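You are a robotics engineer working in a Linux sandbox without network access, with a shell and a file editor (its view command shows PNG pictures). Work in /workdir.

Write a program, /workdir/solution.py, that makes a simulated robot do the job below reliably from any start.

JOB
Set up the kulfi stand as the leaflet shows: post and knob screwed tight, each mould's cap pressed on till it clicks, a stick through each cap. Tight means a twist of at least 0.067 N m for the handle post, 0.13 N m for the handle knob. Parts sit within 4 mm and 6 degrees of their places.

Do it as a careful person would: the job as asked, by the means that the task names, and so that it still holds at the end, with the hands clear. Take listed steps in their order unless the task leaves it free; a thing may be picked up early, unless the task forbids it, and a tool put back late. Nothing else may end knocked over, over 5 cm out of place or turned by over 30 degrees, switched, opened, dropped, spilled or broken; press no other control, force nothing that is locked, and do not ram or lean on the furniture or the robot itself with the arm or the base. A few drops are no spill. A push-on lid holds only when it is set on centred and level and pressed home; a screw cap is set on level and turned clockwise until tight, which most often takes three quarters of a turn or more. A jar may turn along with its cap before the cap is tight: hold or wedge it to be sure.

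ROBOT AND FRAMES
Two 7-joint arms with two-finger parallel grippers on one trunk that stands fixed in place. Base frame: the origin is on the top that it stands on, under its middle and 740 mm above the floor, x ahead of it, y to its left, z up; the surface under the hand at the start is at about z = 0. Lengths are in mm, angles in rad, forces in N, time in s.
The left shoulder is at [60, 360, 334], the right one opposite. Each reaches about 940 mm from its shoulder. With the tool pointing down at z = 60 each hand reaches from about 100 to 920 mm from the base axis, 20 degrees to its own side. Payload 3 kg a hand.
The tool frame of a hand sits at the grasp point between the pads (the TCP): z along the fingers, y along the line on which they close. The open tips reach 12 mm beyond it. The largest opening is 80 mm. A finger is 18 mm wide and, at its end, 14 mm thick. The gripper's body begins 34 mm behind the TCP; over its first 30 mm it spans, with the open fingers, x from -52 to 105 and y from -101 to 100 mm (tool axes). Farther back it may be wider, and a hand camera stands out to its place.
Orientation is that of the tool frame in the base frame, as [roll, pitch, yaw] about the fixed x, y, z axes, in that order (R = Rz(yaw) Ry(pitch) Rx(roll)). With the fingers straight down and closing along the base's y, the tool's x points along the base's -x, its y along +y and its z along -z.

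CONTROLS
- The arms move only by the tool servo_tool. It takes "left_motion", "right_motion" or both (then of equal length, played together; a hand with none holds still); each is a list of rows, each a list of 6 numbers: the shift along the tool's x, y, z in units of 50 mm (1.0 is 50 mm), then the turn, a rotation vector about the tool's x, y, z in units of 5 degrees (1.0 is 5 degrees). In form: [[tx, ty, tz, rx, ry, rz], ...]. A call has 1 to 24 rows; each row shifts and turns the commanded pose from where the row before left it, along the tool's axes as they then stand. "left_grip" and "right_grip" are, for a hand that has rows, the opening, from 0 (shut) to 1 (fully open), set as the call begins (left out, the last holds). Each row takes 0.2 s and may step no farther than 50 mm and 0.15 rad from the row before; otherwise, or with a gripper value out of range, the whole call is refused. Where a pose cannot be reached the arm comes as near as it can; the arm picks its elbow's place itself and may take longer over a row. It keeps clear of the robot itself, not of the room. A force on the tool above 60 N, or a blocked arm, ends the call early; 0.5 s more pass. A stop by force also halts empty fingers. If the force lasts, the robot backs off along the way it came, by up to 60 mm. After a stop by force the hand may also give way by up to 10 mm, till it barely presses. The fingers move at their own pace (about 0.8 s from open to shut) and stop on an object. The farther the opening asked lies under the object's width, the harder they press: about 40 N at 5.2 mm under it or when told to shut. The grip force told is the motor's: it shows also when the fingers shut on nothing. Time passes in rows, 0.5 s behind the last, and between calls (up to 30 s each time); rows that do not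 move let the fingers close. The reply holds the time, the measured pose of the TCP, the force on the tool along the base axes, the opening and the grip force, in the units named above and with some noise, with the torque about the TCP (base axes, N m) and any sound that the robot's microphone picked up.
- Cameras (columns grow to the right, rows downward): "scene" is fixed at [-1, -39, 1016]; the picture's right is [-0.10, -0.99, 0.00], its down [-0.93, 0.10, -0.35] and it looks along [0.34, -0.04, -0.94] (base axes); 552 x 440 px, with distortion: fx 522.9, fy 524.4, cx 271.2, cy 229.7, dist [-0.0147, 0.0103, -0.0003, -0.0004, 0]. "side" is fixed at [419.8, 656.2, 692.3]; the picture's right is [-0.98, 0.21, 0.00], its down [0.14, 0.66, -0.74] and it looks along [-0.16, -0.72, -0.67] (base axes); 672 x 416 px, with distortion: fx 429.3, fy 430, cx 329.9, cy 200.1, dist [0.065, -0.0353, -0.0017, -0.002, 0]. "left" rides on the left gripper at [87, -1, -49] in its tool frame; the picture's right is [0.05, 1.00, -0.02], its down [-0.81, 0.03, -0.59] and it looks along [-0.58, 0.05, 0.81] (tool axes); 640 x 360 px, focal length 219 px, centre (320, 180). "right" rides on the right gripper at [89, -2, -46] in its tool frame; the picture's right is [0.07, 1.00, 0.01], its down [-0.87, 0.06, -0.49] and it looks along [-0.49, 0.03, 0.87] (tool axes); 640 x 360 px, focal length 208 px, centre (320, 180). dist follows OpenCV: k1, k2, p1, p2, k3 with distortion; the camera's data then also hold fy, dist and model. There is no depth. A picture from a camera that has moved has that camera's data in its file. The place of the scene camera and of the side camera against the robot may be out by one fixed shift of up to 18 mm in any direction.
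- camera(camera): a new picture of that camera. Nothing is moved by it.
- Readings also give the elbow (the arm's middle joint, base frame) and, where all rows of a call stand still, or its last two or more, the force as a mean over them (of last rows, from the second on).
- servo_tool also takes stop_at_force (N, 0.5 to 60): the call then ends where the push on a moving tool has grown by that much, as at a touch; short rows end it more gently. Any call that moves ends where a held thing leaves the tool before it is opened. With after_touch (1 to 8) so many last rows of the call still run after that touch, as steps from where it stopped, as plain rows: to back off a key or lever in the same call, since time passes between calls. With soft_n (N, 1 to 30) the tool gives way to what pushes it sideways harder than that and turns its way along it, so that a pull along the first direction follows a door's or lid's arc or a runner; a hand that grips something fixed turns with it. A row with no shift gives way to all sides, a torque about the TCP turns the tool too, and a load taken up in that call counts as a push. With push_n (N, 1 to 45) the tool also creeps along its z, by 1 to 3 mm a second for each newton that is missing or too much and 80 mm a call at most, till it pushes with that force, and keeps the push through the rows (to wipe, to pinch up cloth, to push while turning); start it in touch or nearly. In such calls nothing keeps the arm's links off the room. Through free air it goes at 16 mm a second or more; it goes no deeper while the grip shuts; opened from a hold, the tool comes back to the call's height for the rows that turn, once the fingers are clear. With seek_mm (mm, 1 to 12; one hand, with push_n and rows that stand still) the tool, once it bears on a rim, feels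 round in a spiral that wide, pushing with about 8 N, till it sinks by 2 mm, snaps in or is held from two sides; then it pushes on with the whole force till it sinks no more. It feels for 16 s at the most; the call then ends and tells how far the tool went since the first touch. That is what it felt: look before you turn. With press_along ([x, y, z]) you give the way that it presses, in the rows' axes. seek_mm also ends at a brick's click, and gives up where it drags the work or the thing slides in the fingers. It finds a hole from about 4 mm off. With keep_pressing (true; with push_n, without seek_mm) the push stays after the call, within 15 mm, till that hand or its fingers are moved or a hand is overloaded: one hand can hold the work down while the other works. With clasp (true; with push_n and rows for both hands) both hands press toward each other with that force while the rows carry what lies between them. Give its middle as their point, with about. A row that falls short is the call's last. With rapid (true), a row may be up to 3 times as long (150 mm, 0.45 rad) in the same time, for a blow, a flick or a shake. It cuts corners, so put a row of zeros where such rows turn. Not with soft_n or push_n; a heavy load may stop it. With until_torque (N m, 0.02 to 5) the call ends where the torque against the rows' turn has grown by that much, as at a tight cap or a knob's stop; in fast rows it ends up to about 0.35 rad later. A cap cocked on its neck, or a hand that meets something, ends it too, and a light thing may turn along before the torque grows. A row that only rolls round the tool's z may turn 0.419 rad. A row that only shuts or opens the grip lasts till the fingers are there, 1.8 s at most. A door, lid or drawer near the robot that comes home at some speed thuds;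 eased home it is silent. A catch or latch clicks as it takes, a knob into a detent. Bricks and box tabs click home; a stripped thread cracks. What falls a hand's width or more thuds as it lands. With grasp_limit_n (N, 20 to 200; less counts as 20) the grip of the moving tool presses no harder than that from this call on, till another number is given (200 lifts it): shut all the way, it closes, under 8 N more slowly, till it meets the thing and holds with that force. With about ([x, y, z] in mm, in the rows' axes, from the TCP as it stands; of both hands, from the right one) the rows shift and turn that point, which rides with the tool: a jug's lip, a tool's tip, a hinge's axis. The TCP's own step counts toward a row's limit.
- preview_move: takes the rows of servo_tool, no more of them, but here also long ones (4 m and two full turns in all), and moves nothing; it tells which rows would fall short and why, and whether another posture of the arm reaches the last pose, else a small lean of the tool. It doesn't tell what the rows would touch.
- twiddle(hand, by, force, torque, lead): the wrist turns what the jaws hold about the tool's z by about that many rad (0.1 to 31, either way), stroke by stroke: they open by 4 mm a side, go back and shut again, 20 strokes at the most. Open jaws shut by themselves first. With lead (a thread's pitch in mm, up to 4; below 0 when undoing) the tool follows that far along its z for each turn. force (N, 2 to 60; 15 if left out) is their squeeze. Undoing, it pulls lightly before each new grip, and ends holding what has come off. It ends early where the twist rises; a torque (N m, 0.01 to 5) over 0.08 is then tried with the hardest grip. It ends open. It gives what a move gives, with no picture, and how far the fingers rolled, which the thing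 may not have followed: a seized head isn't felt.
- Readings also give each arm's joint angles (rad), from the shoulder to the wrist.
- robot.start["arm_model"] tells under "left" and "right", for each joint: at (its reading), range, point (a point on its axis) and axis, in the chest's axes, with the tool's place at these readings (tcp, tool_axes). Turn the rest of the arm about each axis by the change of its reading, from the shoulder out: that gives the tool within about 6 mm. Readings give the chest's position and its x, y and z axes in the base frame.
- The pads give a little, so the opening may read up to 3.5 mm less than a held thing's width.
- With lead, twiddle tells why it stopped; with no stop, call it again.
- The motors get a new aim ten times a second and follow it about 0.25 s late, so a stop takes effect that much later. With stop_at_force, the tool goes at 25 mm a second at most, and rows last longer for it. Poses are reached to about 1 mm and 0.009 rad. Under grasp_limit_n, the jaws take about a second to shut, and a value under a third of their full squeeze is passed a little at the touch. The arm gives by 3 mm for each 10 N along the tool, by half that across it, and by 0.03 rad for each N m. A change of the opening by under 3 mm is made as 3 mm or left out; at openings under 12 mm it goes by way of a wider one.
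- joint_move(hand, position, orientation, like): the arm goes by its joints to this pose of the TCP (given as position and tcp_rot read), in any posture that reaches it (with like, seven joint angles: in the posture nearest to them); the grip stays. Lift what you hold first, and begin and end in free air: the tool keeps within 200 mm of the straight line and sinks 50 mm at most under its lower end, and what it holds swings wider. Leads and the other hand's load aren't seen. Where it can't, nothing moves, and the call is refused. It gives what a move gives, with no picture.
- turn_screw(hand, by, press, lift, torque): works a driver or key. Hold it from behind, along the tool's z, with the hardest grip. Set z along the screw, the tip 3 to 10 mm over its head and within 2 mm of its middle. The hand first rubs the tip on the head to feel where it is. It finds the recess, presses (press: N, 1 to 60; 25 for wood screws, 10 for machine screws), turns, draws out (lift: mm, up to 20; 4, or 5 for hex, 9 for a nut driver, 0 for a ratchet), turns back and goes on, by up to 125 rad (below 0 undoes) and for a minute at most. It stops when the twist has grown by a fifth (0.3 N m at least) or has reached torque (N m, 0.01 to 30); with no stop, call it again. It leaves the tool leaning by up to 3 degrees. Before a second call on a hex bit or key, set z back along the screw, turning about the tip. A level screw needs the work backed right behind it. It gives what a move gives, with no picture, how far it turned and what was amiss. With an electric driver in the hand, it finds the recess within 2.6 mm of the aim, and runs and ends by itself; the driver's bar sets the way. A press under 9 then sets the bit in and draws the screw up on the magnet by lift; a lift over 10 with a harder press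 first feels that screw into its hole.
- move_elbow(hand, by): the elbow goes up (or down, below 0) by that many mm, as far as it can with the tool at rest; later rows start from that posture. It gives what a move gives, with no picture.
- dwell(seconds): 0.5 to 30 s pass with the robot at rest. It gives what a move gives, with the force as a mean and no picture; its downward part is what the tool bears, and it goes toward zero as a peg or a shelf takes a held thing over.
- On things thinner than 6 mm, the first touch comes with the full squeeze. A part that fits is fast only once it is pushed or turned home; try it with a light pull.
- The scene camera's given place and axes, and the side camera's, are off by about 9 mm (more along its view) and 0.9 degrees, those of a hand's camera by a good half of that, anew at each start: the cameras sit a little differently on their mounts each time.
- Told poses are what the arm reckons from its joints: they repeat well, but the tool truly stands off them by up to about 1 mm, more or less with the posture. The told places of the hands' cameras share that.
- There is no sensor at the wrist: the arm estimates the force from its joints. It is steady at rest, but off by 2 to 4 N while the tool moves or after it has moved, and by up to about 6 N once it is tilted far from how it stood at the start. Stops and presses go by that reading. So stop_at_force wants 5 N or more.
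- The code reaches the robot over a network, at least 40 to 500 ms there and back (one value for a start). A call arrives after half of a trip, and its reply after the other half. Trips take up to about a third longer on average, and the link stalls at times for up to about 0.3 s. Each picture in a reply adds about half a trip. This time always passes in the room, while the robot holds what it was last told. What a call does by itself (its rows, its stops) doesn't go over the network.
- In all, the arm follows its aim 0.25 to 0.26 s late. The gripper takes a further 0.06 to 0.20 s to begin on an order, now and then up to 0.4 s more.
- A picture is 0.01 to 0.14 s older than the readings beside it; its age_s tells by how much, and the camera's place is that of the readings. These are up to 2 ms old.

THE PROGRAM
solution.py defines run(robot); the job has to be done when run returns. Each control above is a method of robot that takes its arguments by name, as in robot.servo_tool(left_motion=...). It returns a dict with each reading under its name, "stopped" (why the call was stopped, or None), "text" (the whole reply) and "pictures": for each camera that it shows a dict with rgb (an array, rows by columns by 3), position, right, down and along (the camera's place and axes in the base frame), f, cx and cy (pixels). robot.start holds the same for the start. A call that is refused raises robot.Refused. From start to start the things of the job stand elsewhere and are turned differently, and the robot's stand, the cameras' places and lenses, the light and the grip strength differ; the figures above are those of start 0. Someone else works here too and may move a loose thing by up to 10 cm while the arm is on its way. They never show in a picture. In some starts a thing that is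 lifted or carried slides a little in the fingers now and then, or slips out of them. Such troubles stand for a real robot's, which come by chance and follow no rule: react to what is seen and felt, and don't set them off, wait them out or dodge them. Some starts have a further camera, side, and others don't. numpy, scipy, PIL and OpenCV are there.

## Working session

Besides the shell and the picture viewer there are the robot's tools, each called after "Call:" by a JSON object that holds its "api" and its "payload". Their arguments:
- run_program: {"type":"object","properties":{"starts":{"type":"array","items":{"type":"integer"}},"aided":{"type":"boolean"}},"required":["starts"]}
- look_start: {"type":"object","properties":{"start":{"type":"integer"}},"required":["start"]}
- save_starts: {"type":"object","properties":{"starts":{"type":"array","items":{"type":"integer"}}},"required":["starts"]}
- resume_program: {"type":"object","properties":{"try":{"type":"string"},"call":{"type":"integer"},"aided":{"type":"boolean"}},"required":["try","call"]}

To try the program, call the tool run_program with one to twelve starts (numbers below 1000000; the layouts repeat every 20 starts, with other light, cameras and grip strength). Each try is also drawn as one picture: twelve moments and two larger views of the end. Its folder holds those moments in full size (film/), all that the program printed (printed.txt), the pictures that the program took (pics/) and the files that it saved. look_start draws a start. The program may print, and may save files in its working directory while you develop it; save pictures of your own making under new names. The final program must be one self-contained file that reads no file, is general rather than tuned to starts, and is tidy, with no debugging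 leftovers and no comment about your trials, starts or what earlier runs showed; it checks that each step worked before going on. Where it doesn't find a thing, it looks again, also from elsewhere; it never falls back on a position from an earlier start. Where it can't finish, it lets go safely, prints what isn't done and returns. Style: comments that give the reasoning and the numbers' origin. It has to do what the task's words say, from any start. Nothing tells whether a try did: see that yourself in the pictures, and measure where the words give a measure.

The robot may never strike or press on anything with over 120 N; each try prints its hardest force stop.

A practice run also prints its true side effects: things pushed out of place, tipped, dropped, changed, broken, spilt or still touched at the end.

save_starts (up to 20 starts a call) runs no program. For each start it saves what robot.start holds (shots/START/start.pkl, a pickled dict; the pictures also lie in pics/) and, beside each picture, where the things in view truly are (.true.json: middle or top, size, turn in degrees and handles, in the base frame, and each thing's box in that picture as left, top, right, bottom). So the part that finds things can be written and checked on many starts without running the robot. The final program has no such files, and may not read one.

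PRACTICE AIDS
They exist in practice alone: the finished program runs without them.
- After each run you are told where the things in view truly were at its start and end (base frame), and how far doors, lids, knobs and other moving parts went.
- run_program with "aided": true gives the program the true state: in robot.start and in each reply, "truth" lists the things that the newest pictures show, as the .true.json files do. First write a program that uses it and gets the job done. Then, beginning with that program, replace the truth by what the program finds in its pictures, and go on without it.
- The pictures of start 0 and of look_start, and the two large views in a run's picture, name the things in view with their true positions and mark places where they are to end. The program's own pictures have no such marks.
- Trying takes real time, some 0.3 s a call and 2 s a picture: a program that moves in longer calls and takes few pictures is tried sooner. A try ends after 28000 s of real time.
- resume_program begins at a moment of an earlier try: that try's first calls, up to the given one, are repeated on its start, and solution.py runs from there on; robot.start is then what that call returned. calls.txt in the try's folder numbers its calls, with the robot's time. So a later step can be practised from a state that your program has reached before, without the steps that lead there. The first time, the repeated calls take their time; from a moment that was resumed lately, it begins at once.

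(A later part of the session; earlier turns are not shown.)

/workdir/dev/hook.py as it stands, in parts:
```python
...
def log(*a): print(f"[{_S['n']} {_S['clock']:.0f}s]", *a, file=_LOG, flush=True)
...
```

Call:
{"api": "run_program", "payload": {"starts": [40,41,42,43,44,45,66,48,49,50,52,53], "aided": true}}

```text
start 40: the program ran to its end; ended at 1641 s after 1229 calls; force stops 0; side effects: none; picture: runs/032_start40/film.png
truly, at the start (base frame, mm): kulfi stand middle [300.0, -29.0, 31.0], turned -86.0 degrees; kulfi mould middle [320.0, 325.0, 47.0], turned 138.0 degrees; kulfi stick middle [452.0, -174.0, 68.0], turned 102.0 degrees; kulfi mould middle [460.0, 16.0, 40.0], turned -74.0 degrees; kulfi stick middle [460.0, -211.0, 68.0], turned 102.0 degrees; kulfi mould middle [458.0, 138.0, 47.0], turned -24.0 degrees; kulfi stick middle [467.0, -247.0, 68.0], turned 102.0 degrees; kulfi mould middle [458.0, 328.0, 47.0], turned -30.0 degrees; kulfi stick middle [475.0, -284.0, 68.0], turned 102.0 degrees; kulfi mould middle [384.0, 246.0, 47.0], turned -11.0 degrees; kulfi stick middle [482.0, -320.0, 68.0], turned 102.0 degrees; kulfi mould middle [384.0, 182.0, 47.0], turned 55.0 degrees; kulfi stick middle [490.0, -357.0, 68.0], turned 102.0 degrees; handle post middle [253.0, 177.0, 48.0], turned -124.0 degrees; handle knob middle [99.0, 233.0, 12.0], turned 136.0 degrees; kulfi mould cap middle [168.0, -275.0, 8.0], turned 97.0 degrees
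truly, at the end (base frame, mm): kulfi stand middle [300.0, -27.0, 31.0], turned -89.0 degrees; kulfi mould middle [249.0, 2.0, 47.0], turned -12.0 degrees; kulfi stick middle [350.0, 2.0, 72.0], turned 126.0 degrees; kulfi mould middle [350.0, -55.0, 47.0], turned 9.0 degrees; kulfi stick middle [250.0, 1.0, 72.0], turned 130.0 degrees; kulfi mould middle [300.0, -84.0, 47.0], turned -57.0 degrees; kulfi stick middle [251.0, -58.0, 72.0], turned 170.0 degrees; kulfi mould middle [350.0, 3.0, 47.0], turned -46.0 degrees; kulfi stick middle [349.0, -56.0, 72.0], turned 131.0 degrees; kulfi mould middle [300.0, 31.0, 47.0], turned 155.0 degrees; kulfi stick middle [299.0, -84.0, 72.0], turned 117.0 degrees; kulfi mould middle [250.0, -57.0, 47.0], turned -20.0 degrees; kulfi stick middle [299.0, 31.0, 72.0], turned 163.0 degrees; handle post middle [300.0, -27.0, 93.0], turned 10.0 degrees; handle knob middle [300.0, -27.0, 134.0], turned 159.0 degrees; kulfi mould cap middle [300.0, -84.0, 87.0], turned 30.0 degrees
Trying again: the stand has been moved
Trying again: the stand has been moved
Trying again: the right arm fell short

start 41: the program crashed; ended at 1183 s after 795 calls; force stops 0; side effects: kulfi cap5 is still touched; picture: runs/032_start41/film.png
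truly, at the start (base frame, mm): kulfi stand middle [318.0, -63.0, 26.0], turned -90.0 degrees; kulfi mould middle [359.0, 256.0, 45.0], turned 59.0 degrees; kulfi stick middle [465.0, -222.0, 69.0], turned 90.0 degrees; kulfi mould middle [352.0, 164.0, 45.0], turned 120.0 degrees; kulfi stick middle [465.0, -265.0, 69.0], turned 90.0 degrees; kulfi mould middle [343.0, 105.0, 45.0], turned -156.0 degrees; kulfi stick middle [465.0, -307.0, 69.0], turned 90.0 degrees; kulfi mould middle [501.0, 67.0, 45.0], turned 107.0 degrees; kulfi stick middle [465.0, -350.0, 69.0], turned 90.0 degrees; kulfi mould middle [446.0, 244.0, 45.0], turned -3.0 degrees; kulfi stick middle [442.0, -399.0, 69.0], turned -12.0 degrees; kulfi mould middle [484.0, -73.0, 36.0], turned -171.0 degrees; kulfi stick middle [444.0, -423.0, 69.0], turned -27.0 degrees; handle post middle [246.0, 183.0, 45.0], turned -136.0 degrees; handle knob middle [122.0, 139.0, 4.0], turned 153.0 degrees; kulfi mould cap middle [280.0, -216.0, 9.0], turned 61.0 degrees
truly, at the end (base frame, mm): kulfi stand middle [319.0, -62.0, 26.0], turned -136.0 degrees; kulfi mould middle [256.0, -43.0, 45.0], turned -62.0 degrees; kulfi stick middle [465.0, -222.0, 69.0], turned 90.0 degrees; kulfi mould middle [303.0, 3.0, 45.0], turned -52.0 degrees; kulfi stick middle [465.0, -265.0, 69.0], turned 90.0 degrees; kulfi mould middle [366.0, -17.0, 45.0], turned -128.0 degrees; kulfi stick middle [465.0, -307.0, 69.0], turned 90.0 degrees; kulfi mould middle [381.0, -80.0, 45.0], turned 87.0 degrees; kulfi stick middle [465.0, -350.0, 69.0], turned 90.0 degrees; kulfi mould middle [271.0, -107.0, 45.0], turned -66.0 degrees; kulfi stick middle [441.0, -397.0, 69.0], turned -12.0 degrees; kulfi mould middle [335.0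, -125.0, 45.0], turned -134.0 degrees; kulfi stick middle [444.0, -422.0, 69.0], turned -27.0 degrees; handle post middle [319.0, -62.0, 97.0], turned 107.0 degrees; handle knob middle [319.0, -62.0, 144.0], turned 8.0 degrees; kulfi mould cap middle [256.0, -43.0, 90.0], turned -143.0 degrees
Not done: the right arm has no safe way there
Traceback (most recent call last):
  File "solution.py", line 1449, in run
    try: _run(_Spy(robot))
         ~~~~^^^^^^^^^^^^^
  File "solution.py", line 1360, in run
    job.withdraw()
    ~~~~~~~~~~~~^^
  File "solution.py", line 1430, in g
    try: r = f(self, *a, **k)
             ~^^^^^^^^^^^^^^^
  File "solution.py", line 1308, in withdraw
    self.park(arm)
    ~~~~~~~~~^^^^^
  File "solution.py", line 734, in park
    self.reach_any(arm, poses[np.argsort(0.05 * span(poses - arm.pose) - np.minimum(away, 460))])
    ~~~~~~~~~~~~~~^^^^^^^^^^^^^^^^^^^^^^^^^^^^^^^^^^^^^^^^^^^^^^^^^^^^^^^^^^^^^^^^^^^^^^^^^^^^^^^
  File "solution.py", line 743, in reach_any
    raise NoWay(f"the {arm.name} arm has no way there")
<run_path>.NoWay: the right arm has no way there

start 42: the program ran to its end; ended at 1881 s after 1173 calls; force stops 0; side effects: none; picture: runs/032_start42/film.png
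truly, at the start (base frame, mm): kulfi stand middle [286.0, 14.0, 33.0], turned -86.0 degrees; kulfi mould middle [285.0, 402.0, 51.0], turned 137.0 degrees; kulfi stick middle [444.0, -141.0, 74.0], turned 94.0 degrees; kulfi mould middle [334.0, 303.0, 51.0], turned 119.0 degrees; kulfi stick middle [447.0, -182.0, 74.0], turned 94.0 degrees; kulfi mould middle [294.0, 215.0, 51.0], turned 150.0 degrees; kulfi stick middle [450.0, -224.0, 74.0], turned 94.0 degrees; kulfi mould middle [437.0, 239.0, 51.0], turned -162.0 degrees; kulfi stick middle [453.0, -266.0, 74.0], turned 94.0 degrees; kulfi mould middle [399.0, 314.0, 51.0], turned 174.0 degrees; kulfi stick middle [455.0, -307.0, 74.0], turned 94.0 degrees; kulfi mould middle [356.0, 219.0, 51.0], turned -32.0 degrees; kulfi stick middle [458.0, -349.0, 74.0], turned 94.0 degrees; handle post middle [198.0, 257.0, 51.0], turned -137.0 degrees; handle knob middle [167.0, 233.0, 19.0], turned 135.0 degrees; kulfi mould cap middle [274.0, -169.0, 16.0], turned -49.0 degrees
truly, at the end (base frame, mm): kulfi stand middle [287.0, 14.0, 33.0], turned -124.0 degrees; kulfi mould middle [223.0, 19.0, 51.0], turned 1.0 degrees; kulfi stick middle [350.0, 9.0, 78.0], turned 120.0 degrees; kulfi mould middle [251.0, -40.0, 51.0], turned 67.0 degrees; kulfi stick middle [314.0, -43.0, 78.0], turned 59.0 degrees; kulfi mould middle [323.0, 68.0, 51.0], turned 179.0 degrees; kulfi stick middle [258.0, 71.0, 78.0], turned 140.0 degrees; kulfi mould middle [315.0, -43.0, 51.0], turned -129.0 degrees; kulfi stick middle [223.0, 19.0, 78.0], turned -171.0 degrees; kulfi mould middle [258.0, 72.0, 51.0], turned -137.0 degrees; kulfi stick middle [251.0, -40.0, 78.0], turned -114.0 degrees; kulfi mould middle [350.0, 9.0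, 51.0], turned -58.0 degrees; kulfi stick middle [323.0, 68.0, 78.0], turned 151.0 degrees; handle post middle [287.0, 14.0, 101.0], turned -46.0 degrees; handle knob middle [287.0, 14.0, 148.0], turned -47.0 degrees; kulfi mould cap middle [258.0, 72.0, 95.0], turned -53.0 degrees

start 43: the program crashed; ended at 1191 s after 791 calls; force stops 0; side effects: kulfi cap5 is still touched; picture: runs/032_start43/film.png
truly, at the start (base frame, mm): kulfi stand middle [285.0, -160.0, 30.0], turned -96.0 degrees; kulfi mould middle [337.0, 195.0, 48.0], turned 80.0 degrees; kulfi stick middle [445.0, -333.0, 72.0], turned 84.0 degrees; kulfi mould middle [386.0, 109.0, 48.0], turned -118.0 degrees; kulfi stick middle [440.0, -376.0, 72.0], turned 84.0 degrees; kulfi mould middle [366.0, -22.0, 48.0], turned -111.0 degrees; kulfi stick middle [436.0, -418.0, 72.0], turned 84.0 degrees; kulfi mould middle [407.0, 182.0, 48.0], turned 136.0 degrees; kulfi stick middle [432.0, -460.0, 72.0], turned 84.0 degrees; kulfi mould middle [470.0, 65.0, 48.0], turned 132.0 degrees; kulfi stick middle [428.0, -503.0, 72.0], turned 84.0 degrees; kulfi mould middle [451.0, -133.0, 39.0], turned -150.0 degrees; kulfi stick middle [423.0, -545.0, 72.0], turned 84.0 degrees; handle post middle [247.0, 43.0, 49.0], turned 14.0 degrees; handle knob middle [287.0, 156.0, 16.0], turned 76.0 degrees; kulfi mould cap middle [234.0, -362.0, 12.0], turned -10.0 degrees
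truly, at the end (base frame, mm): kulfi stand middle [286.0, -161.0, 30.0], turned -112.0 degrees; kulfi mould middle [310.0, -100.0, 48.0], turned 117.0 degrees; kulfi stick middle [445.0, -333.0, 72.0], turned 84.0 degrees; kulfi mould middle [350.0, -152.0, 48.0], turned -134.0 degrees; kulfi stick middle [440.0, -376.0, 72.0], turned 84.0 degrees; kulfi mould middle [326.0, -212.0, 48.0], turned -125.0 degrees; kulfi stick middle [436.0, -418.0, 72.0], turned 84.0 degrees; kulfi mould middle [245.0, -110.0, 48.0], turned -62.0 degrees; kulfi stick middle [432.0, -460.0, 72.0], turned 84.0 degrees; kulfi mould middle [262.0, -222.0, 48.0], turned 119.0 degrees; kulfi stick middle [428.0, -503.0, 72.0], turned 84.0 degrees; kulfi mould middle [221.0, -170.0, 48.0], turned -63.0 degrees; kulfi stick middle [423.0, -545.0, 72.0], turned 84.0 degrees; handle post middle [286.0, -161.0, 100.0], turned -137.0 degrees; handle knob middle [286.0, -161.0, 147.0], turned -39.0 degrees; kulfi mould cap middle [234.0, -362.0, 12.0], turned -10.0 degrees
Trying again: the pictures of the stand don't agree
Trying again: the stand has been moved
Not done: the right arm has no safe way there
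Traceback (most recent call last):
  File "solution.py", line 1449, in run
    try: _run(_Spy(robot))
         ~~~~^^^^^^^^^^^^^
  File "solution.py", line 1360, in run
    job.withdraw()
    ~~~~~~~~~~~~^^
  File "solution.py", line 1430, in g
    try: r = f(self, *a, **k)
             ~^^^^^^^^^^^^^^^
  File "solution.py", line 1308, in withdraw
    self.park(arm)
    ~~~~~~~~~^^^^^
  File "solution.py", line 734, in park
    self.reach_any(arm, poses[np.argsort(0.05 * span(poses - arm.pose) - np.minimum(away, 460))])
    ~~~~~~~~~~~~~~^^^^^^^^^^^^^^^^^^^^^^^^^^^^^^^^^^^^^^^^^^^^^^^^^^^^^^^^^^^^^^^^^^^^^^^^^^^^^^^
  File "solution.py", line 743, in reach_any
    raise NoWay(f"the {arm.name} arm has no way there")
<run_path>.NoWay: the right arm has no way there

start 44: the program ran to its end; ended at 1177 s after 880 calls; force stops 0; side effects: kulfi cap4 is still touched; picture: runs/032_start44/film.png
truly, at the start (base frame, mm): kulfi stand middle [285.0, 110.0, 32.0], turned -88.0 degrees; kulfi mould middle [318.0, 508.0, 50.0], turned 167.0 degrees; kulfi stick middle [453.0, -45.0, 74.0], turned 90.0 degrees; kulfi mould middle [371.0, 325.0, 50.0], turned 135.0 degrees; kulfi stick middle [453.0, -86.0, 74.0], turned 90.0 degrees; kulfi mould middle [437.0, 241.0, 50.0], turned 26.0 degrees; kulfi stick middle [453.0, -128.0, 74.0], turned 90.0 degrees; kulfi mould middle [317.0, 418.0, 50.0], turned -23.0 degrees; kulfi stick middle [454.0, -170.0, 74.0], turned 90.0 degrees; kulfi mould middle [408.0, 381.0, 50.0], turned -150.0 degrees; kulfi stick middle [454.0, -212.0, 74.0], turned 90.0 degrees; kulfi mould middle [424.0, 144.0, 42.0], turned 25.0 degrees; kulfi stick middle [454.0, -254.0, 74.0], turned 90.0 degrees; handle post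 middle [206.0, 325.0, 51.0], turned 89.0 degrees; handle knob middle [167.0, 301.0, 19.0], turned -124.0 degrees; kulfi mould cap middle [58.0, -98.0, 7.0], turned 118.0 degrees
truly, at the end (base frame, mm): kulfi stand middle [283.0, 109.0, 32.0], turned -116.0 degrees; kulfi mould middle [320.0, 55.0, 50.0], turned 154.0 degrees; kulfi stick middle [453.0, -45.0, 74.0], turned 90.0 degrees; kulfi mould middle [217.0, 103.0, 50.0], turned 8.0 degrees; kulfi stick middle [453.0, -86.0, 74.0], turned 90.0 degrees; kulfi mould middle [254.0, 49.0, 50.0], turned -14.0 degrees; kulfi stick middle [453.0, -128.0, 74.0], turned 90.0 degrees; kulfi mould middle [245.0, 162.0, 50.0], turned 149.0 degrees; kulfi stick middle [454.0, -170.0, 74.0], turned 90.0 degrees; kulfi mould middle [347.0, 113.0, 50.0], turned 166.0 degrees; kulfi stick middle [454.0, -212.0, 74.0], turned 90.0 degrees; kulfi mould middle [311.0, 167.0, 50.0], turned 63.0 degrees; kulfi stick middle [454.0, -254.0, 74.0], turned 90.0 degrees; handle post middle [283.0, 109.0, 101.0], turned 171.0 degrees; handle knob middle [283.0, 109.0, 148.0], turned 98.0 degrees; kulfi mould cap middle [320.0, 55.0, 95.0], turned 138.0 degrees
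Trying again: the stand is not to be seen
Trying again: the stand is not to be seen
Trying again: the stand is not to be seen
Trying again: the stand is not to be seen
Trying again: the stand is not to be seen
Trying again: the stand is not to be seen
Trying again: the stand is not to be seen
Trying again: the stand is not to be seen
Trying again: the stand is not to be seen
Trying again: the stand is not to be seen
Not done: the stand is not to be seen

start 45: the program ran to its end; ended at 180 s after 112 calls; force stops 0; side effects: none; picture: runs/032_start45/film.png
truly, at the start (base frame, mm): kulfi stand middle [312.0, -74.0, 31.0], turned -90.0 degrees; kulfi mould middle [348.0, 298.0, 49.0], turned 63.0 degrees; kulfi stick middle [465.0, -245.0, 72.0], turned 89.0 degrees; kulfi mould middle [374.0, 185.0, 49.0], turned 86.0 degrees; kulfi stick middle [464.0, -287.0, 72.0], turned 89.0 degrees; kulfi mould middle [322.0, 106.0, 49.0], turned 131.0 degrees; kulfi stick middle [463.0, -328.0, 72.0], turned 89.0 degrees; kulfi mould middle [463.0, 269.0, 49.0], turned 83.0 degrees; kulfi stick middle [463.0, -369.0, 72.0], turned 89.0 degrees; kulfi mould middle [470.0, 14.0, 41.0], turned -137.0 degrees; kulfi stick middle [462.0, -411.0, 72.0], turned 89.0 degrees; kulfi mould middle [389.0, 128.0, 49.0], turned -55.0 degrees; kulfi stick middle [461.0, -452.0, 72.0], turned 89.0 degrees; handle post middle [227.0, 147.0, 49.0], turned -140.0 degrees; handle knob middle [239.0, 248.0, 18.0], turned 130.0 degrees; kulfi mould cap middle [236.0, -313.0, 14.0], turned -137.0 degrees
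truly, at the end (base frame, mm): kulfi stand middle [312.0, -74.0, 31.0], turned -90.0 degrees; kulfi mould middle [348.0, 298.0, 49.0], turned 63.0 degrees; kulfi stick middle [465.0, -245.0, 72.0], turned 89.0 degrees; kulfi mould middle [374.0, 185.0, 49.0], turned 86.0 degrees; kulfi stick middle [464.0, -287.0, 72.0], turned 89.0 degrees; kulfi mould middle [322.0, 106.0, 49.0], turned 131.0 degrees; kulfi stick middle [463.0, -328.0, 72.0], turned 89.0 degrees; kulfi mould middle [463.0, 269.0, 49.0], turned 83.0 degrees; kulfi stick middle [463.0, -369.0, 72.0], turned 89.0 degrees; kulfi mould middle [470.0, 14.0, 41.0], turned -137.0 degrees; kulfi stick middle [462.0, -411.0, 72.0], turned 89.0 degrees; kulfi mould middle [389.0, 128.0, 49.0], turned -55.0 degrees; kulfi stick middle [461.0, -452.0, 72.0], turned 89.0 degrees; handle post middle [227.0, 147.0, 49.0], turned -140.0 degrees; handle knob middle [239.0, 248.0, 18.0], turned 130.0 degrees; kulfi mould cap middle [236.0, -313.0, 14.0], turned -137.0 degrees
Trying again: the pictures of the stand don't agree
Trying again: the pictures of the stand don't agree
Not done: the pictures of the stand don't agree

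start 66: the program ran to its end; ended at 444 s after 320 calls; force stops 0; side effects: kulfi knob is still touched; picture: runs/032_start66/film.png
truly, at the start (base frame, mm): kulfi stand middle [285.0, 164.0, 22.0], turned -81.0 degrees; kulfi mould middle [244.0, 452.0, 38.0], turned 150.0 degrees; kulfi stick middle [434.0, 3.0, 59.0], turned 100.0 degrees; kulfi mould middle [409.0, 333.0, 38.0], turned -82.0 degrees; kulfi stick middle [441.0, -34.0, 59.0], turned 100.0 degrees; kulfi mould middle [407.0, 224.0, 30.0], turned 106.0 degrees; kulfi stick middle [447.0, -71.0, 59.0], turned 100.0 degrees; kulfi mould middle [341.0, 521.0, 38.0], turned -139.0 degrees; kulfi stick middle [454.0, -108.0, 59.0], turned 100.0 degrees; kulfi mould middle [319.0, 412.0, 38.0], turned -114.0 degrees; kulfi stick middle [460.0, -145.0, 59.0], turned 100.0 degrees; kulfi mould middle [351.0, 322.0, 38.0], turned 152.0 degrees; kulfi stick middle [467.0, -182.0, 59.0], turned 100.0 degrees; handle post middle [188.0, 349.0, 38.0], turned 112.0 degrees; handle knob middle [91.0, 466.0, 2.0], turned -72.0 degrees; kulfi mould cap middle [123.0, -88.0, -1.0], turned -139.0 degrees
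truly, at the end (base frame, mm): kulfi stand middle [285.0, 167.0, 22.0], turned -111.0 degrees; kulfi mould middle [244.0, 452.0, 38.0], turned 150.0 degrees; kulfi stick middle [434.0, 3.0, 59.0], turned 100.0 degrees; kulfi mould middle [409.0, 333.0, 38.0], turned -82.0 degrees; kulfi stick middle [441.0, -34.0, 59.0], turned 100.0 degrees; kulfi mould middle [407.0, 224.0, 30.0], turned 106.0 degrees; kulfi stick middle [447.0, -71.0, 59.0], turned 100.0 degrees; kulfi mould middle [341.0, 521.0, 38.0], turned -139.0 degrees; kulfi stick middle [454.0, -108.0, 59.0], turned 100.0 degrees; kulfi mould middle [319.0, 412.0, 38.0], turned -114.0 degrees; kulfi stick middle [460.0, -145.0, 59.0], turned 100.0 degrees; kulfi mould middle [351.0, 322.0, 38.0], turned 152.0 degrees; kulfi stick middle [467.0, -182.0, 59.0], turned 100.0 degrees; handle post middle [285.0, 167.0, 83.0], turned -108.0 degrees; handle knob middle [223.0, 781.0, 287.0], turned -57.0 degrees; kulfi mould cap middle [123.0, -88.0, -1.0], turned -139.0 degrees
Trying again: the pictures of the stand don't agree
Trying again: the stand is not to be seen
Trying again: the stand is not to be seen
Trying again: the stand is not to be seen
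Trying again: the stand is not to be seen
Trying again: the stand is not to be seen
Trying again: the stand is not to be seen
Trying again: the stand is not to be seen
Not done: the stand is not to be seen

start 48: the program ran to its end; ended at 1934 s after 1303 calls; force stops 0; side effects: none; picture: runs/032_start48/film.png
truly, at the start (base frame, mm): kulfi stand middle [247.0, -119.0, 27.0], turned -76.0 degrees; kulfi mould middle [186.0, 242.0, 45.0], turned -134.0 degrees; kulfi stick middle [425.0, -242.0, 67.0], turned 104.0 degrees; kulfi mould middle [255.0, 85.0, 45.0], turned -103.0 degrees; kulfi stick middle [435.0, -281.0, 67.0], turned 104.0 degrees; kulfi mould middle [369.0, -40.0, 36.0], turned -22.0 degrees; kulfi stick middle [445.0, -321.0, 67.0], turned 104.0 degrees; kulfi mould middle [322.0, 291.0, 45.0], turned 112.0 degrees; kulfi stick middle [455.0, -360.0, 67.0], turned 104.0 degrees; kulfi mould middle [273.0, 31.0, 45.0], turned 20.0 degrees; kulfi stick middle [465.0, -400.0, 67.0], turned 104.0 degrees; kulfi mould middle [394.0, -113.0, 36.0], turned -71.0 degrees; kulfi stick middle [475.0, -439.0, 67.0], turned 104.0 degrees; handle post middle [129.0, 87.0, 45.0], turned -99.0 degrees; handle knob middle [34.0, 106.0, 6.0], turned -27.0 degrees; kulfi mould cap middle [223.0, -370.0, 10.0], turned 139.0 degrees
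truly, at the end (base frame, mm): kulfi stand middle [248.0, -118.0, 27.0], turned -86.0 degrees; kulfi mould middle [191.0, -90.0, 45.0], turned 114.0 degrees; kulfi stick middle [251.0, -181.0, 72.0], turned 142.0 degrees; kulfi mould middle [305.0, -147.0, 45.0], turned -113.0 degrees; kulfi stick middle [243.0, -56.0, 72.0], turned 139.0 degrees; kulfi mould middle [301.0, -84.0, 45.0], turned 5.0 degrees; kulfi stick middle [301.0, -84.0, 72.0], turned 154.0 degrees; kulfi mould middle [251.0, -180.0, 45.0], turned 113.0 degrees; kulfi stick middle [191.0, -90.0, 72.0], turned 168.0 degrees; kulfi mould middle [195.0, -153.0, 45.0], turned -6.0 degrees; kulfi stick middle [305.0, -147.0, 72.0], turned 176.0 degrees; kulfi mould middle [243.0, -56.0, 45.0], turned -84.0 degrees; kulfi stick middle [194.0, -153.0, 72.0], turned -104.0 degrees; handle post middle [248.0, -118.0, 94.0], turned 25.0 degrees; handle knob middle [248.0, -118.0, 140.0], turned -10.0 degrees; kulfi mould cap middle [305.0, -147.0, 88.0], turned 179.0 degrees

start 49: the program ran to its end; ended at 1807 s after 1448 calls; force stops 1, the hardest at 60 N; side effects: none; picture: runs/032_start49/film.png
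truly, at the start (base frame, mm): kulfi stand middle [266.0, 68.0, 31.0], turned -97.0 degrees; kulfi mould middle [329.0, 419.0, 47.0], turned 74.0 degrees; kulfi stick middle [401.0, -97.0, 69.0], turned 88.0 degrees; kulfi mould middle [325.0, 331.0, 47.0], turned 59.0 degrees; kulfi stick middle [400.0, -137.0, 69.0], turned 88.0 degrees; kulfi mould middle [321.0, 243.0, 47.0], turned -104.0 degrees; kulfi stick middle [399.0, -176.0, 69.0], turned 88.0 degrees; kulfi mould middle [413.0, 200.0, 47.0], turned -75.0 degrees; kulfi stick middle [397.0, -215.0, 69.0], turned 88.0 degrees; kulfi mould middle [395.0, 425.0, 47.0], turned 47.0 degrees; kulfi stick middle [396.0, -254.0, 69.0], turned 88.0 degrees; kulfi mould middle [413.0, 49.0, 39.0], turned -80.0 degrees; kulfi stick middle [395.0, -294.0, 69.0], turned 88.0 degrees; handle post middle [234.0, 313.0, 48.0], turned -104.0 degrees; handle knob middle [285.0, 292.0, 18.0], turned 116.0 degrees; kulfi mould cap middle [80.0, -96.0, 6.0], turned 16.0 degrees
truly, at the end (base frame, mm): kulfi stand middle [265.0, 67.0, 31.0], turned -98.0 degrees; kulfi mould middle [321.0, 90.0, 47.0], turned 30.0 degrees; kulfi stick middle [272.0, 127.0, 73.0], turned 114.0 degrees; kulfi mould middle [273.0, 127.0, 47.0], turned 92.0 degrees; kulfi stick middle [321.0, 89.0, 73.0], turned 103.0 degrees; kulfi mould middle [209.0, 44.0, 47.0], turned 96.0 degrees; kulfi stick middle [217.0, 104.0, 73.0], turned 117.0 degrees; kulfi mould middle [313.0, 30.0, 47.0], turned -18.0 degrees; kulfi stick middle [313.0, 30.0, 73.0], turned 88.0 degrees; kulfi mould middle [216.0, 104.0, 47.0], turned -113.0 degrees; kulfi stick middle [209.0, 44.0, 73.0], turned 167.0 degrees; kulfi mould middle [256.0, 7.0, 47.0], turned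 113.0 degrees; kulfi stick middle [256.0, 7.0, 73.0], turned 62.0 degrees; handle post middle [265.0, 67.0, 95.0], turned -20.0 degrees; handle knob middle [265.0, 67.0, 140.0], turned 65.0 degrees; kulfi mould cap middle [216.0, 104.0, 89.0], turned 104.0 degrees
Trying again: the pictures of the stand don't agree
Trying again: stopped in row 1 (left hand): the force on the tool passed its limit at 60 N (the readings are from after the stop); the commanded pose is now the measured one
Trying again: stopped in row 9 (right hand): the arm was blocked; the commanded pose is now the measured one
Trying again: stopped in row 7 (right hand): the arm was blocked (forearm on something outside); the commanded pose is now the measured one
Trying again: stopped in row 7 (right hand): the arm was blocked (forearm on something outside); the commanded pose is now the measured one

start 50: the program ran to its end; ended at 1718 s after 1398 calls; force stops 0; side effects: kulfi stick2 is still touched; picture: runs/032_start50/film.png
truly, at the start (base frame, mm): kulfi stand middle [321.0, 37.0, 29.0], turned -92.0 degrees; kulfi mould middle [394.0, 358.0, 46.0], turned 178.0 degrees; kulfi stick middle [449.0, -145.0, 70.0], turned 89.0 degrees; kulfi mould middle [380.0, 279.0, 46.0], turned 171.0 degrees; kulfi stick middle [448.0, -186.0, 70.0], turned 89.0 degrees; kulfi mould middle [474.0, 49.0, 38.0], turned -69.0 degrees; kulfi stick middle [448.0, -228.0, 70.0], turned 89.0 degrees; kulfi mould middle [468.0, 392.0, 46.0], turned 141.0 degrees; kulfi stick middle [447.0, -270.0, 70.0], turned 89.0 degrees; kulfi mould middle [472.0, 164.0, 46.0], turned 162.0 degrees; kulfi stick middle [446.0, -312.0, 70.0], turned 89.0 degrees; kulfi mould middle [378.0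, 172.0, 46.0], turned -97.0 degrees; kulfi stick middle [445.0, -354.0, 70.0], turned 89.0 degrees; handle post middle [259.0, 258.0, 47.0], turned -120.0 degrees; handle knob middle [220.0, 331.0, 15.0], turned 96.0 degrees; kulfi mould cap middle [161.0, -190.0, 8.0], turned 32.0 degrees
truly, at the end (base frame, mm): kulfi stand middle [321.0, 36.0, 29.0], turned -91.0 degrees; kulfi mould middle [264.0, 5.0, 46.0], turned 79.0 degrees; kulfi stick middle [449.0, -145.0, 70.0], turned 89.0 degrees; kulfi mould middle [322.0, 102.0, 46.0], turned -144.0 degrees; kulfi stick middle [263.0, 4.0, 74.0], turned -179.0 degrees; kulfi mould middle [376.0, 2.0, 46.0], turned 8.0 degrees; kulfi stick middle [495.0, -449.0, 227.0], turned 64.0 degrees; kulfi mould middle [319.0, -28.0, 46.0], turned 80.0 degrees; kulfi stick middle [318.0, -28.0, 74.0], turned 64.0 degrees; kulfi mould middle [266.0, 71.0, 46.0], turned 53.0 degrees; kulfi stick middle [375.0, 1.0, 74.0], turned 119.0 degrees; kulfi mould middle [377.0, 66.0, 46.0], turned -93.0 degrees; kulfi stick middle [266.0, 70.0, 74.0], turned 159.0 degrees; handle post middle [321.0, 36.0, 97.0], turned -78.0 degrees; handle knob middle [321.0, 36.0, 144.0], turned 99.0 degrees; kulfi mould cap middle [266.0, 71.0, 91.0], turned 127.0 degrees
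a stick does not sit in its place 0.7733323574066162 [ 0.06  0.74 -4.02]
Trying again: a stick did not go in
Trying again: a stick did not go in
Trying again: a stick did not go in
Trying again: a stick did not go in
Trying again: a stick did not go in
Trying again: a stick did not go in
Trying again: a stick did not go in
Not done: a stick did not go in

start 52: the program ran to its end; ended at 160 s after 114 calls; force stops 0; side effects: none; picture: runs/032_start52/film.png
truly, at the start (base frame, mm): kulfi stand middle [338.0, -106.0, 31.0], turned -79.0 degrees; kulfi mould middle [296.0, 253.0, 49.0], turned -43.0 degrees; kulfi stick middle [512.0, -236.0, 73.0], turned 101.0 degrees; kulfi mould middle [482.0, -33.0, 40.0], turned -97.0 degrees; kulfi stick middle [519.0, -277.0, 73.0], turned 101.0 degrees; kulfi mould middle [360.0, 43.0, 49.0], turned 22.0 degrees; kulfi stick middle [527.0, -319.0, 73.0], turned 101.0 degrees; kulfi mould middle [357.0, 230.0, 49.0], turned -157.0 degrees; kulfi stick middle [535.0, -361.0, 73.0], turned 101.0 degrees; kulfi mould middle [478.0, 125.0, 49.0], turned 49.0 degrees; kulfi stick middle [531.0, -395.0, 73.0], turned 44.0 degrees; kulfi mould middle [380.0, 126.0, 49.0], turned 175.0 degrees; kulfi stick middle [543.0, -473.0, 73.0], turned -42.0 degrees; handle post middle [229.0, 94.0, 49.0], turned -124.0 degrees; handle knob middle [136.0, 123.0, 8.0], turned 123.0 degrees; kulfi mould cap middle [334.0, -351.0, 13.0], turned -129.0 degrees
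truly, at the end (base frame, mm): kulfi stand middle [338.0, -106.0, 31.0], turned -79.0 degrees; kulfi mould middle [296.0, 253.0, 49.0], turned -43.0 degrees; kulfi stick middle [512.0, -236.0, 73.0], turned 101.0 degrees; kulfi mould middle [482.0, -33.0, 40.0], turned -97.0 degrees; kulfi stick middle [519.0, -277.0, 73.0], turned 101.0 degrees; kulfi mould middle [360.0, 43.0, 49.0], turned 22.0 degrees; kulfi stick middle [527.0, -319.0, 73.0], turned 101.0 degrees; kulfi mould middle [357.0, 230.0, 49.0], turned -157.0 degrees; kulfi stick middle [535.0, -361.0, 73.0], turned 101.0 degrees; kulfi mould middle [478.0, 125.0, 49.0], turned 49.0 degrees; kulfi stick middle [531.0, -395.0, 73.0], turned 44.0 degrees; kulfi mould middle [380.0, 126.0, 49.0], turned 175.0 degrees; kulfi stick middle [543.0, -473.0, 73.0], turned -42.0 degrees; handle post middle [229.0, 94.0, 49.0], turned -124.0 degrees; handle knob middle [136.0, 123.0, 8.0], turned 123.0 degrees; kulfi mould cap middle [334.0, -351.0, 13.0], turned -129.0 degrees
Trying again: the pictures of the stand don't agree
Trying again: the pictures of the stand don't agree
Not done: the pictures of the stand don't agree

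start 53: the program crashed; ended at 33 s after 11 calls; force stops 1, the hardest at 101 N; side effects: none; picture: runs/032_start53/film.png
truly, at the start (base frame, mm): kulfi stand middle [286.0, 90.0, 34.0], turned -93.0 degrees; kulfi mould middle [331.0, 449.0, 52.0], turned 14.0 degrees; kulfi stick middle [425.0, -76.0, 77.0], turned 87.0 degrees; kulfi mould middle [434.0, 288.0, 52.0], turned 178.0 degrees; kulfi stick middle [422.0, -119.0, 77.0], turned 87.0 degrees; kulfi mould middle [437.0, 73.0, 44.0], turned -166.0 degrees; kulfi stick middle [420.0, -162.0, 77.0], turned 87.0 degrees; kulfi mould middle [415.0, 401.0, 52.0], turned 154.0 degrees; kulfi stick middle [418.0, -205.0, 77.0], turned 87.0 degrees; kulfi mould middle [362.0, 328.0, 52.0], turned -55.0 degrees; kulfi stick middle [415.0, -247.0, 77.0], turned 87.0 degrees; kulfi mould middle [449.0, 177.0, 44.0], turned 172.0 degrees; kulfi stick middle [413.0, -290.0, 77.0], turned 87.0 degrees; handle post middle [226.0, 310.0, 53.0], turned 98.0 degrees; handle knob middle [199.0, 413.0, 20.0], turned 92.0 degrees; kulfi mould cap middle [185.0, -66.0, 17.0], turned 0.0 degrees
truly, at the end (base frame, mm): kulfi stand middle [286.0, 90.0, 34.0], turned -93.0 degrees; kulfi mould middle [331.0, 449.0, 52.0], turned 14.0 degrees; kulfi stick middle [425.0, -76.0, 77.0], turned 87.0 degrees; kulfi mould middle [434.0, 288.0, 52.0], turned 178.0 degrees; kulfi stick middle [422.0, -119.0, 77.0], turned 87.0 degrees; kulfi mould middle [437.0, 73.0, 44.0], turned -166.0 degrees; kulfi stick middle [420.0, -162.0, 77.0], turned 87.0 degrees; kulfi mould middle [415.0, 401.0, 52.0], turned 154.0 degrees; kulfi stick middle [418.0, -205.0, 77.0], turned 87.0 degrees; kulfi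 mould middle [362.0, 328.0, 52.0], turned -55.0 degrees; kulfi stick middle [415.0, -247.0, 77.0], turned 87.0 degrees; kulfi mould middle [449.0, 177.0, 44.0], turned 172.0 degrees; kulfi stick middle [413.0, -290.0, 77.0], turned 87.0 degrees; handle post middle [226.0, 310.0, 53.0], turned 98.0 degrees; handle knob middle [199.0, 413.0, 20.0], turned 92.0 degrees; kulfi mould cap middle [185.0, -66.0, 17.0], turned 0.0 degrees
Not done: stopped in row 14 (right hand): the arm was blocked; the commanded pose is now the measured one
Traceback (most recent call last):
  File "solution.py", line 1449, in run
    try: _run(_Spy(robot))
         ~~~~^^^^^^^^^^^^^
  File "solution.py", line 1360, in run
    job.withdraw()
    ~~~~~~~~~~~~^^
  File "solution.py", line 1430, in g
    try: r = f(self, *a, **k)
             ~^^^^^^^^^^^^^^^
  File "solution.py", line 1308, in withdraw
    self.park(arm)
    ~~~~~~~~~^^^^^
  File "solution.py", line 734, in park
    self.reach_any(arm, poses[np.argsort(0.05 * span(poses - arm.pose) - np.minimum(away, 460))])
    ~~~~~~~~~~~~~~^^^^^^^^^^^^^^^^^^^^^^^^^^^^^^^^^^^^^^^^^^^^^^^^^^^^^^^^^^^^^^^^^^^^^^^^^^^^^^^
  File "solution.py", line 740, in reach_any
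    return arm.travel(pose, self.travel_height(arm), None if arm.held else 80)
           ~~~~~~~~~~^^^^^^^^^^^^^^^^^^^^^^^^^^^^^^^^^^^^^^^^^^^^^^^^^^^^^^^^^
  File "solution.py", line 375, in travel
    self.play(np.r_[way, [pose]], opening)
    ~~~~~~~~~^^^^^^^^^^^^^^^^^^^^^^^^^^^^^
  File "<string>", line 20, in _checked_play
  File "solution.py", line 301, in play
    raise Trouble(reply["stopped"])
<run_path>.Trouble: stopped in row 6 (right hand): the force on the tool passed its limit at 101 N (the readings are from after the stop); the commanded pose is now the measured one
```

```bash
cd /workdir; cat dev/calls.py; cat dev/replay.py; cat > dev/tr <<'E'
#!/bin/bash
# tr RUNPREFIX [pattern] [cols]
for D in /workdir/runs/$1*; do echo "== $(basename $D) $(tail -1 $D/log.txt)"; grep -E "${2:-TROUBLE|joints off|says no|REFUSED|thud|push_cap|turn_stand}" $D/log.txt | sed 's/  */ /g; s/\[ /[/g; s/ \]/]/g' | cut -c1-${3:-170} | awk '{k=$3$4$5$6$7$8; if (c[k]++<2) print}' | head -${4:-12}; done
E
chmod +x dev/tr; dev/tr 032_start53 . ; python3 dev/calls.py 032_start53 0 12 q | cut -c1-260
```

```text
import sys; sys.path.insert(0,'/workdir/dev')
import numpy as np, replay
np.set_printoptions(precision=2,suppress=True,linewidth=250)
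run,a,b=sys.argv[1],int(sys.argv[2]),int(sys.argv[3]); n=0
for name,k,d in replay.load(run)[1:]:
    if isinstance(d,str): continue
    n+=1
    if a<=n<=b:
        h=k.get('hand') or k.get('camera') or ('left' if 'left_motion' in k else 'right')
        if name=='camera': print(n,'camera',d['file'].split('/')[-1])
        elif name=='preview_move': print(n,'preview',d['text'][-150:].replace('\n',' ') if 'short' in d['text'] else '')
        else: print(n,name[:5],h[0],len(k.get(h+'_motion',[])),*[f'{x[-4:]}={v:.2f}' for x,v in k.items() if isinstance(v,(int,float))],'p',d[h+'_position'],'F',d[h+'_ft_force'],'o',d[h+'_opening'],d[h+'_finger_force'],*(['q',np.array(d[h+'_joint angles'])] if len(sys.argv)>4 else []),'STOP' if d['stopped'] else '',d.get('heard',''))
"""Feeds a recorded run's replies back to a program, or lists its pictures."""
import pickle, glob, numpy as np, cv2, types, importlib.util
def folder(run): return sorted(glob.glob(f'/workdir/runs/*{run}'))[-1]
def load(run):
    D = folder(run); rec = pickle.load(open(D + '/rec.pkl', 'rb'))
    files = sorted((f for f in glob.glob(D + '/pics/*.png') if not f.split('/')[-1].startswith('000_')), key=lambda f: int(f.split('/')[-1].split('_')[0]))
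    it = iter(files)
    for name, k, d in rec[1:]:
        if name == 'camera': d['file'] = next(it, None)
    return rec
def fill(d):
    if 'file' in d: return dict(d, pictures={c: dict(p, rgb=cv2.imread(d['file'])[..., ::-1].copy()) for c, p in d['pictures'].items()})
    return d
class Stop(BaseException): pass
class Replay:
    class Refused(Exception): pass
    def __init__(s, run, until=1e9): s.rec = load(run); s.start = s.rec[0][2]; s.i = 0; s.n = 0; s.until = until
    def __getattr__(s, name):
        def call(**k):
            if s.n >= s.until: raise Stop()
            s.i += 1; nm, kk, d = s.rec[s.i]; assert nm == name, (s.i, nm, name)
            if isinstance(d, str): raise s.Refused(d)
            s.n += 1
            return fill(d)
        return call
def module(run):
    src = open(folder(run) + '/solution.py').read().split("\n_HOOKS = ")[0]; M = types.ModuleType('old'); exec(compile(src, 'old', 'exec'), M.__dict__); return M
def state(run, until):
    M = module(run); j = M.Job(Replay(run, until))
    try: j.assemble()
    except Stop: pass
    return M, j
def views(M, run, a, b, mounts):
    """Views of calls a..b, made by module M."""
    rec = load(run); r = types.SimpleNamespace(start=rec[0][2]); arms = {h: M.Arm(r, h, M.Room()) for h in ('left', 'right')}; out = []; n = 0
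    for name, k, d in rec[1:]:
        if isinstance(d, str): continue
        n += 1
        for h, arm in arms.items():
            if h + '_joint angles' in d: arm.read(d)
        if name == 'camera' and a <= n <= b and k['camera'] in arms:
            arm = arms[k['camera']]; arm.mount = mounts[arm.name]; r.camera = lambda camera, d=d: fill(d)
            v = arm.view(); v.n = n; v.truth = d.get('truth'); v.pose = arm.pose; v.arm = arm.name; out.append(v)
    return out
== 032_start53 [11 33s] END real 37 cpu 15 pics 1
[0 0s] > find_stand
[8 29s] stopped: stopped in row 14 (right hand): the arm was blocked; the commanded pose is now the measured one
[8 29s] !! TROUBLE stopped in row 14 (right hand): the arm was blocked; the commanded pose is now the measured one in find_stand/park/reach_any/travel/_checked_play/play
[8 29s] > withdraw
[11 33s] stopped: stopped in row 6 (right hand): the force on the tool passed its limit at 101 N (the readings are from after th
[11 33s] !! TROUBLE stopped in row 6 (right hand): the force on the tool passed its limit at 101 N (the readings are from after the stop); the commanded pose is now the m
[11 33s] Traceback (most recent call last):
 File "solution.py", line 1449, in run
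 try: _run(_Spy(robot))
 ~~~~^^^^^^^^^^^^^
 File "solution.py", line 1360, in run
 File "solution.py", line 1430, in g
1 preview 
2 servo l 11 grip=1.00 p [461.6, 278.5, 299.8] F [1.8, 0.9, 0.7] o 79.9 0.1 q [ 0.3  -0.26 -0.09  2.41 -0.02  1.2   0.02]  
3 preview 
4 servo r 14 grip=1.00 p [195.9, -112.2, 189.1] F [1.9, -1.1, 1.2] o 79.9 0.0 q [ 0.57 -0.25  0.51  2.69  0.11  1.23 -0.1 ]  
5 camera 006_right.png
6 joint r 0 p [195.4, -112.1, 189.2] F [1.6, -1.1, 2.1] o 79.9 0.1 q [ 1.04 -0.22  0.04  2.69  0.01  1.22 -0.  ]  
7 preview 
8 servo r 24 grip=1.00 p [365.5, -385.8, 244.7] F [0.2, -1.5, 0.4] o 79.9 0.0 q [ 0.32 -0.43 -0.4   2.67 -0.14  1.24  0.14] STOP 
9 joint r 0 p [365.5, -385.9, 244.7] F [1.0, -0.5, -0.7] o 79.9 0.2 q [-0.08 -0.39 -0.01  2.68  0.    1.23  0.01]  
10 preview 
11 servo r 13 grip=1.00 p [370.5, -456.7, 256.6] F [1.4, 4.0, 0.5] o 79.9 0.1 q [-0.2  -0.39 -0.09  2.63 -0.05  1.22  0.07] STOP 
```

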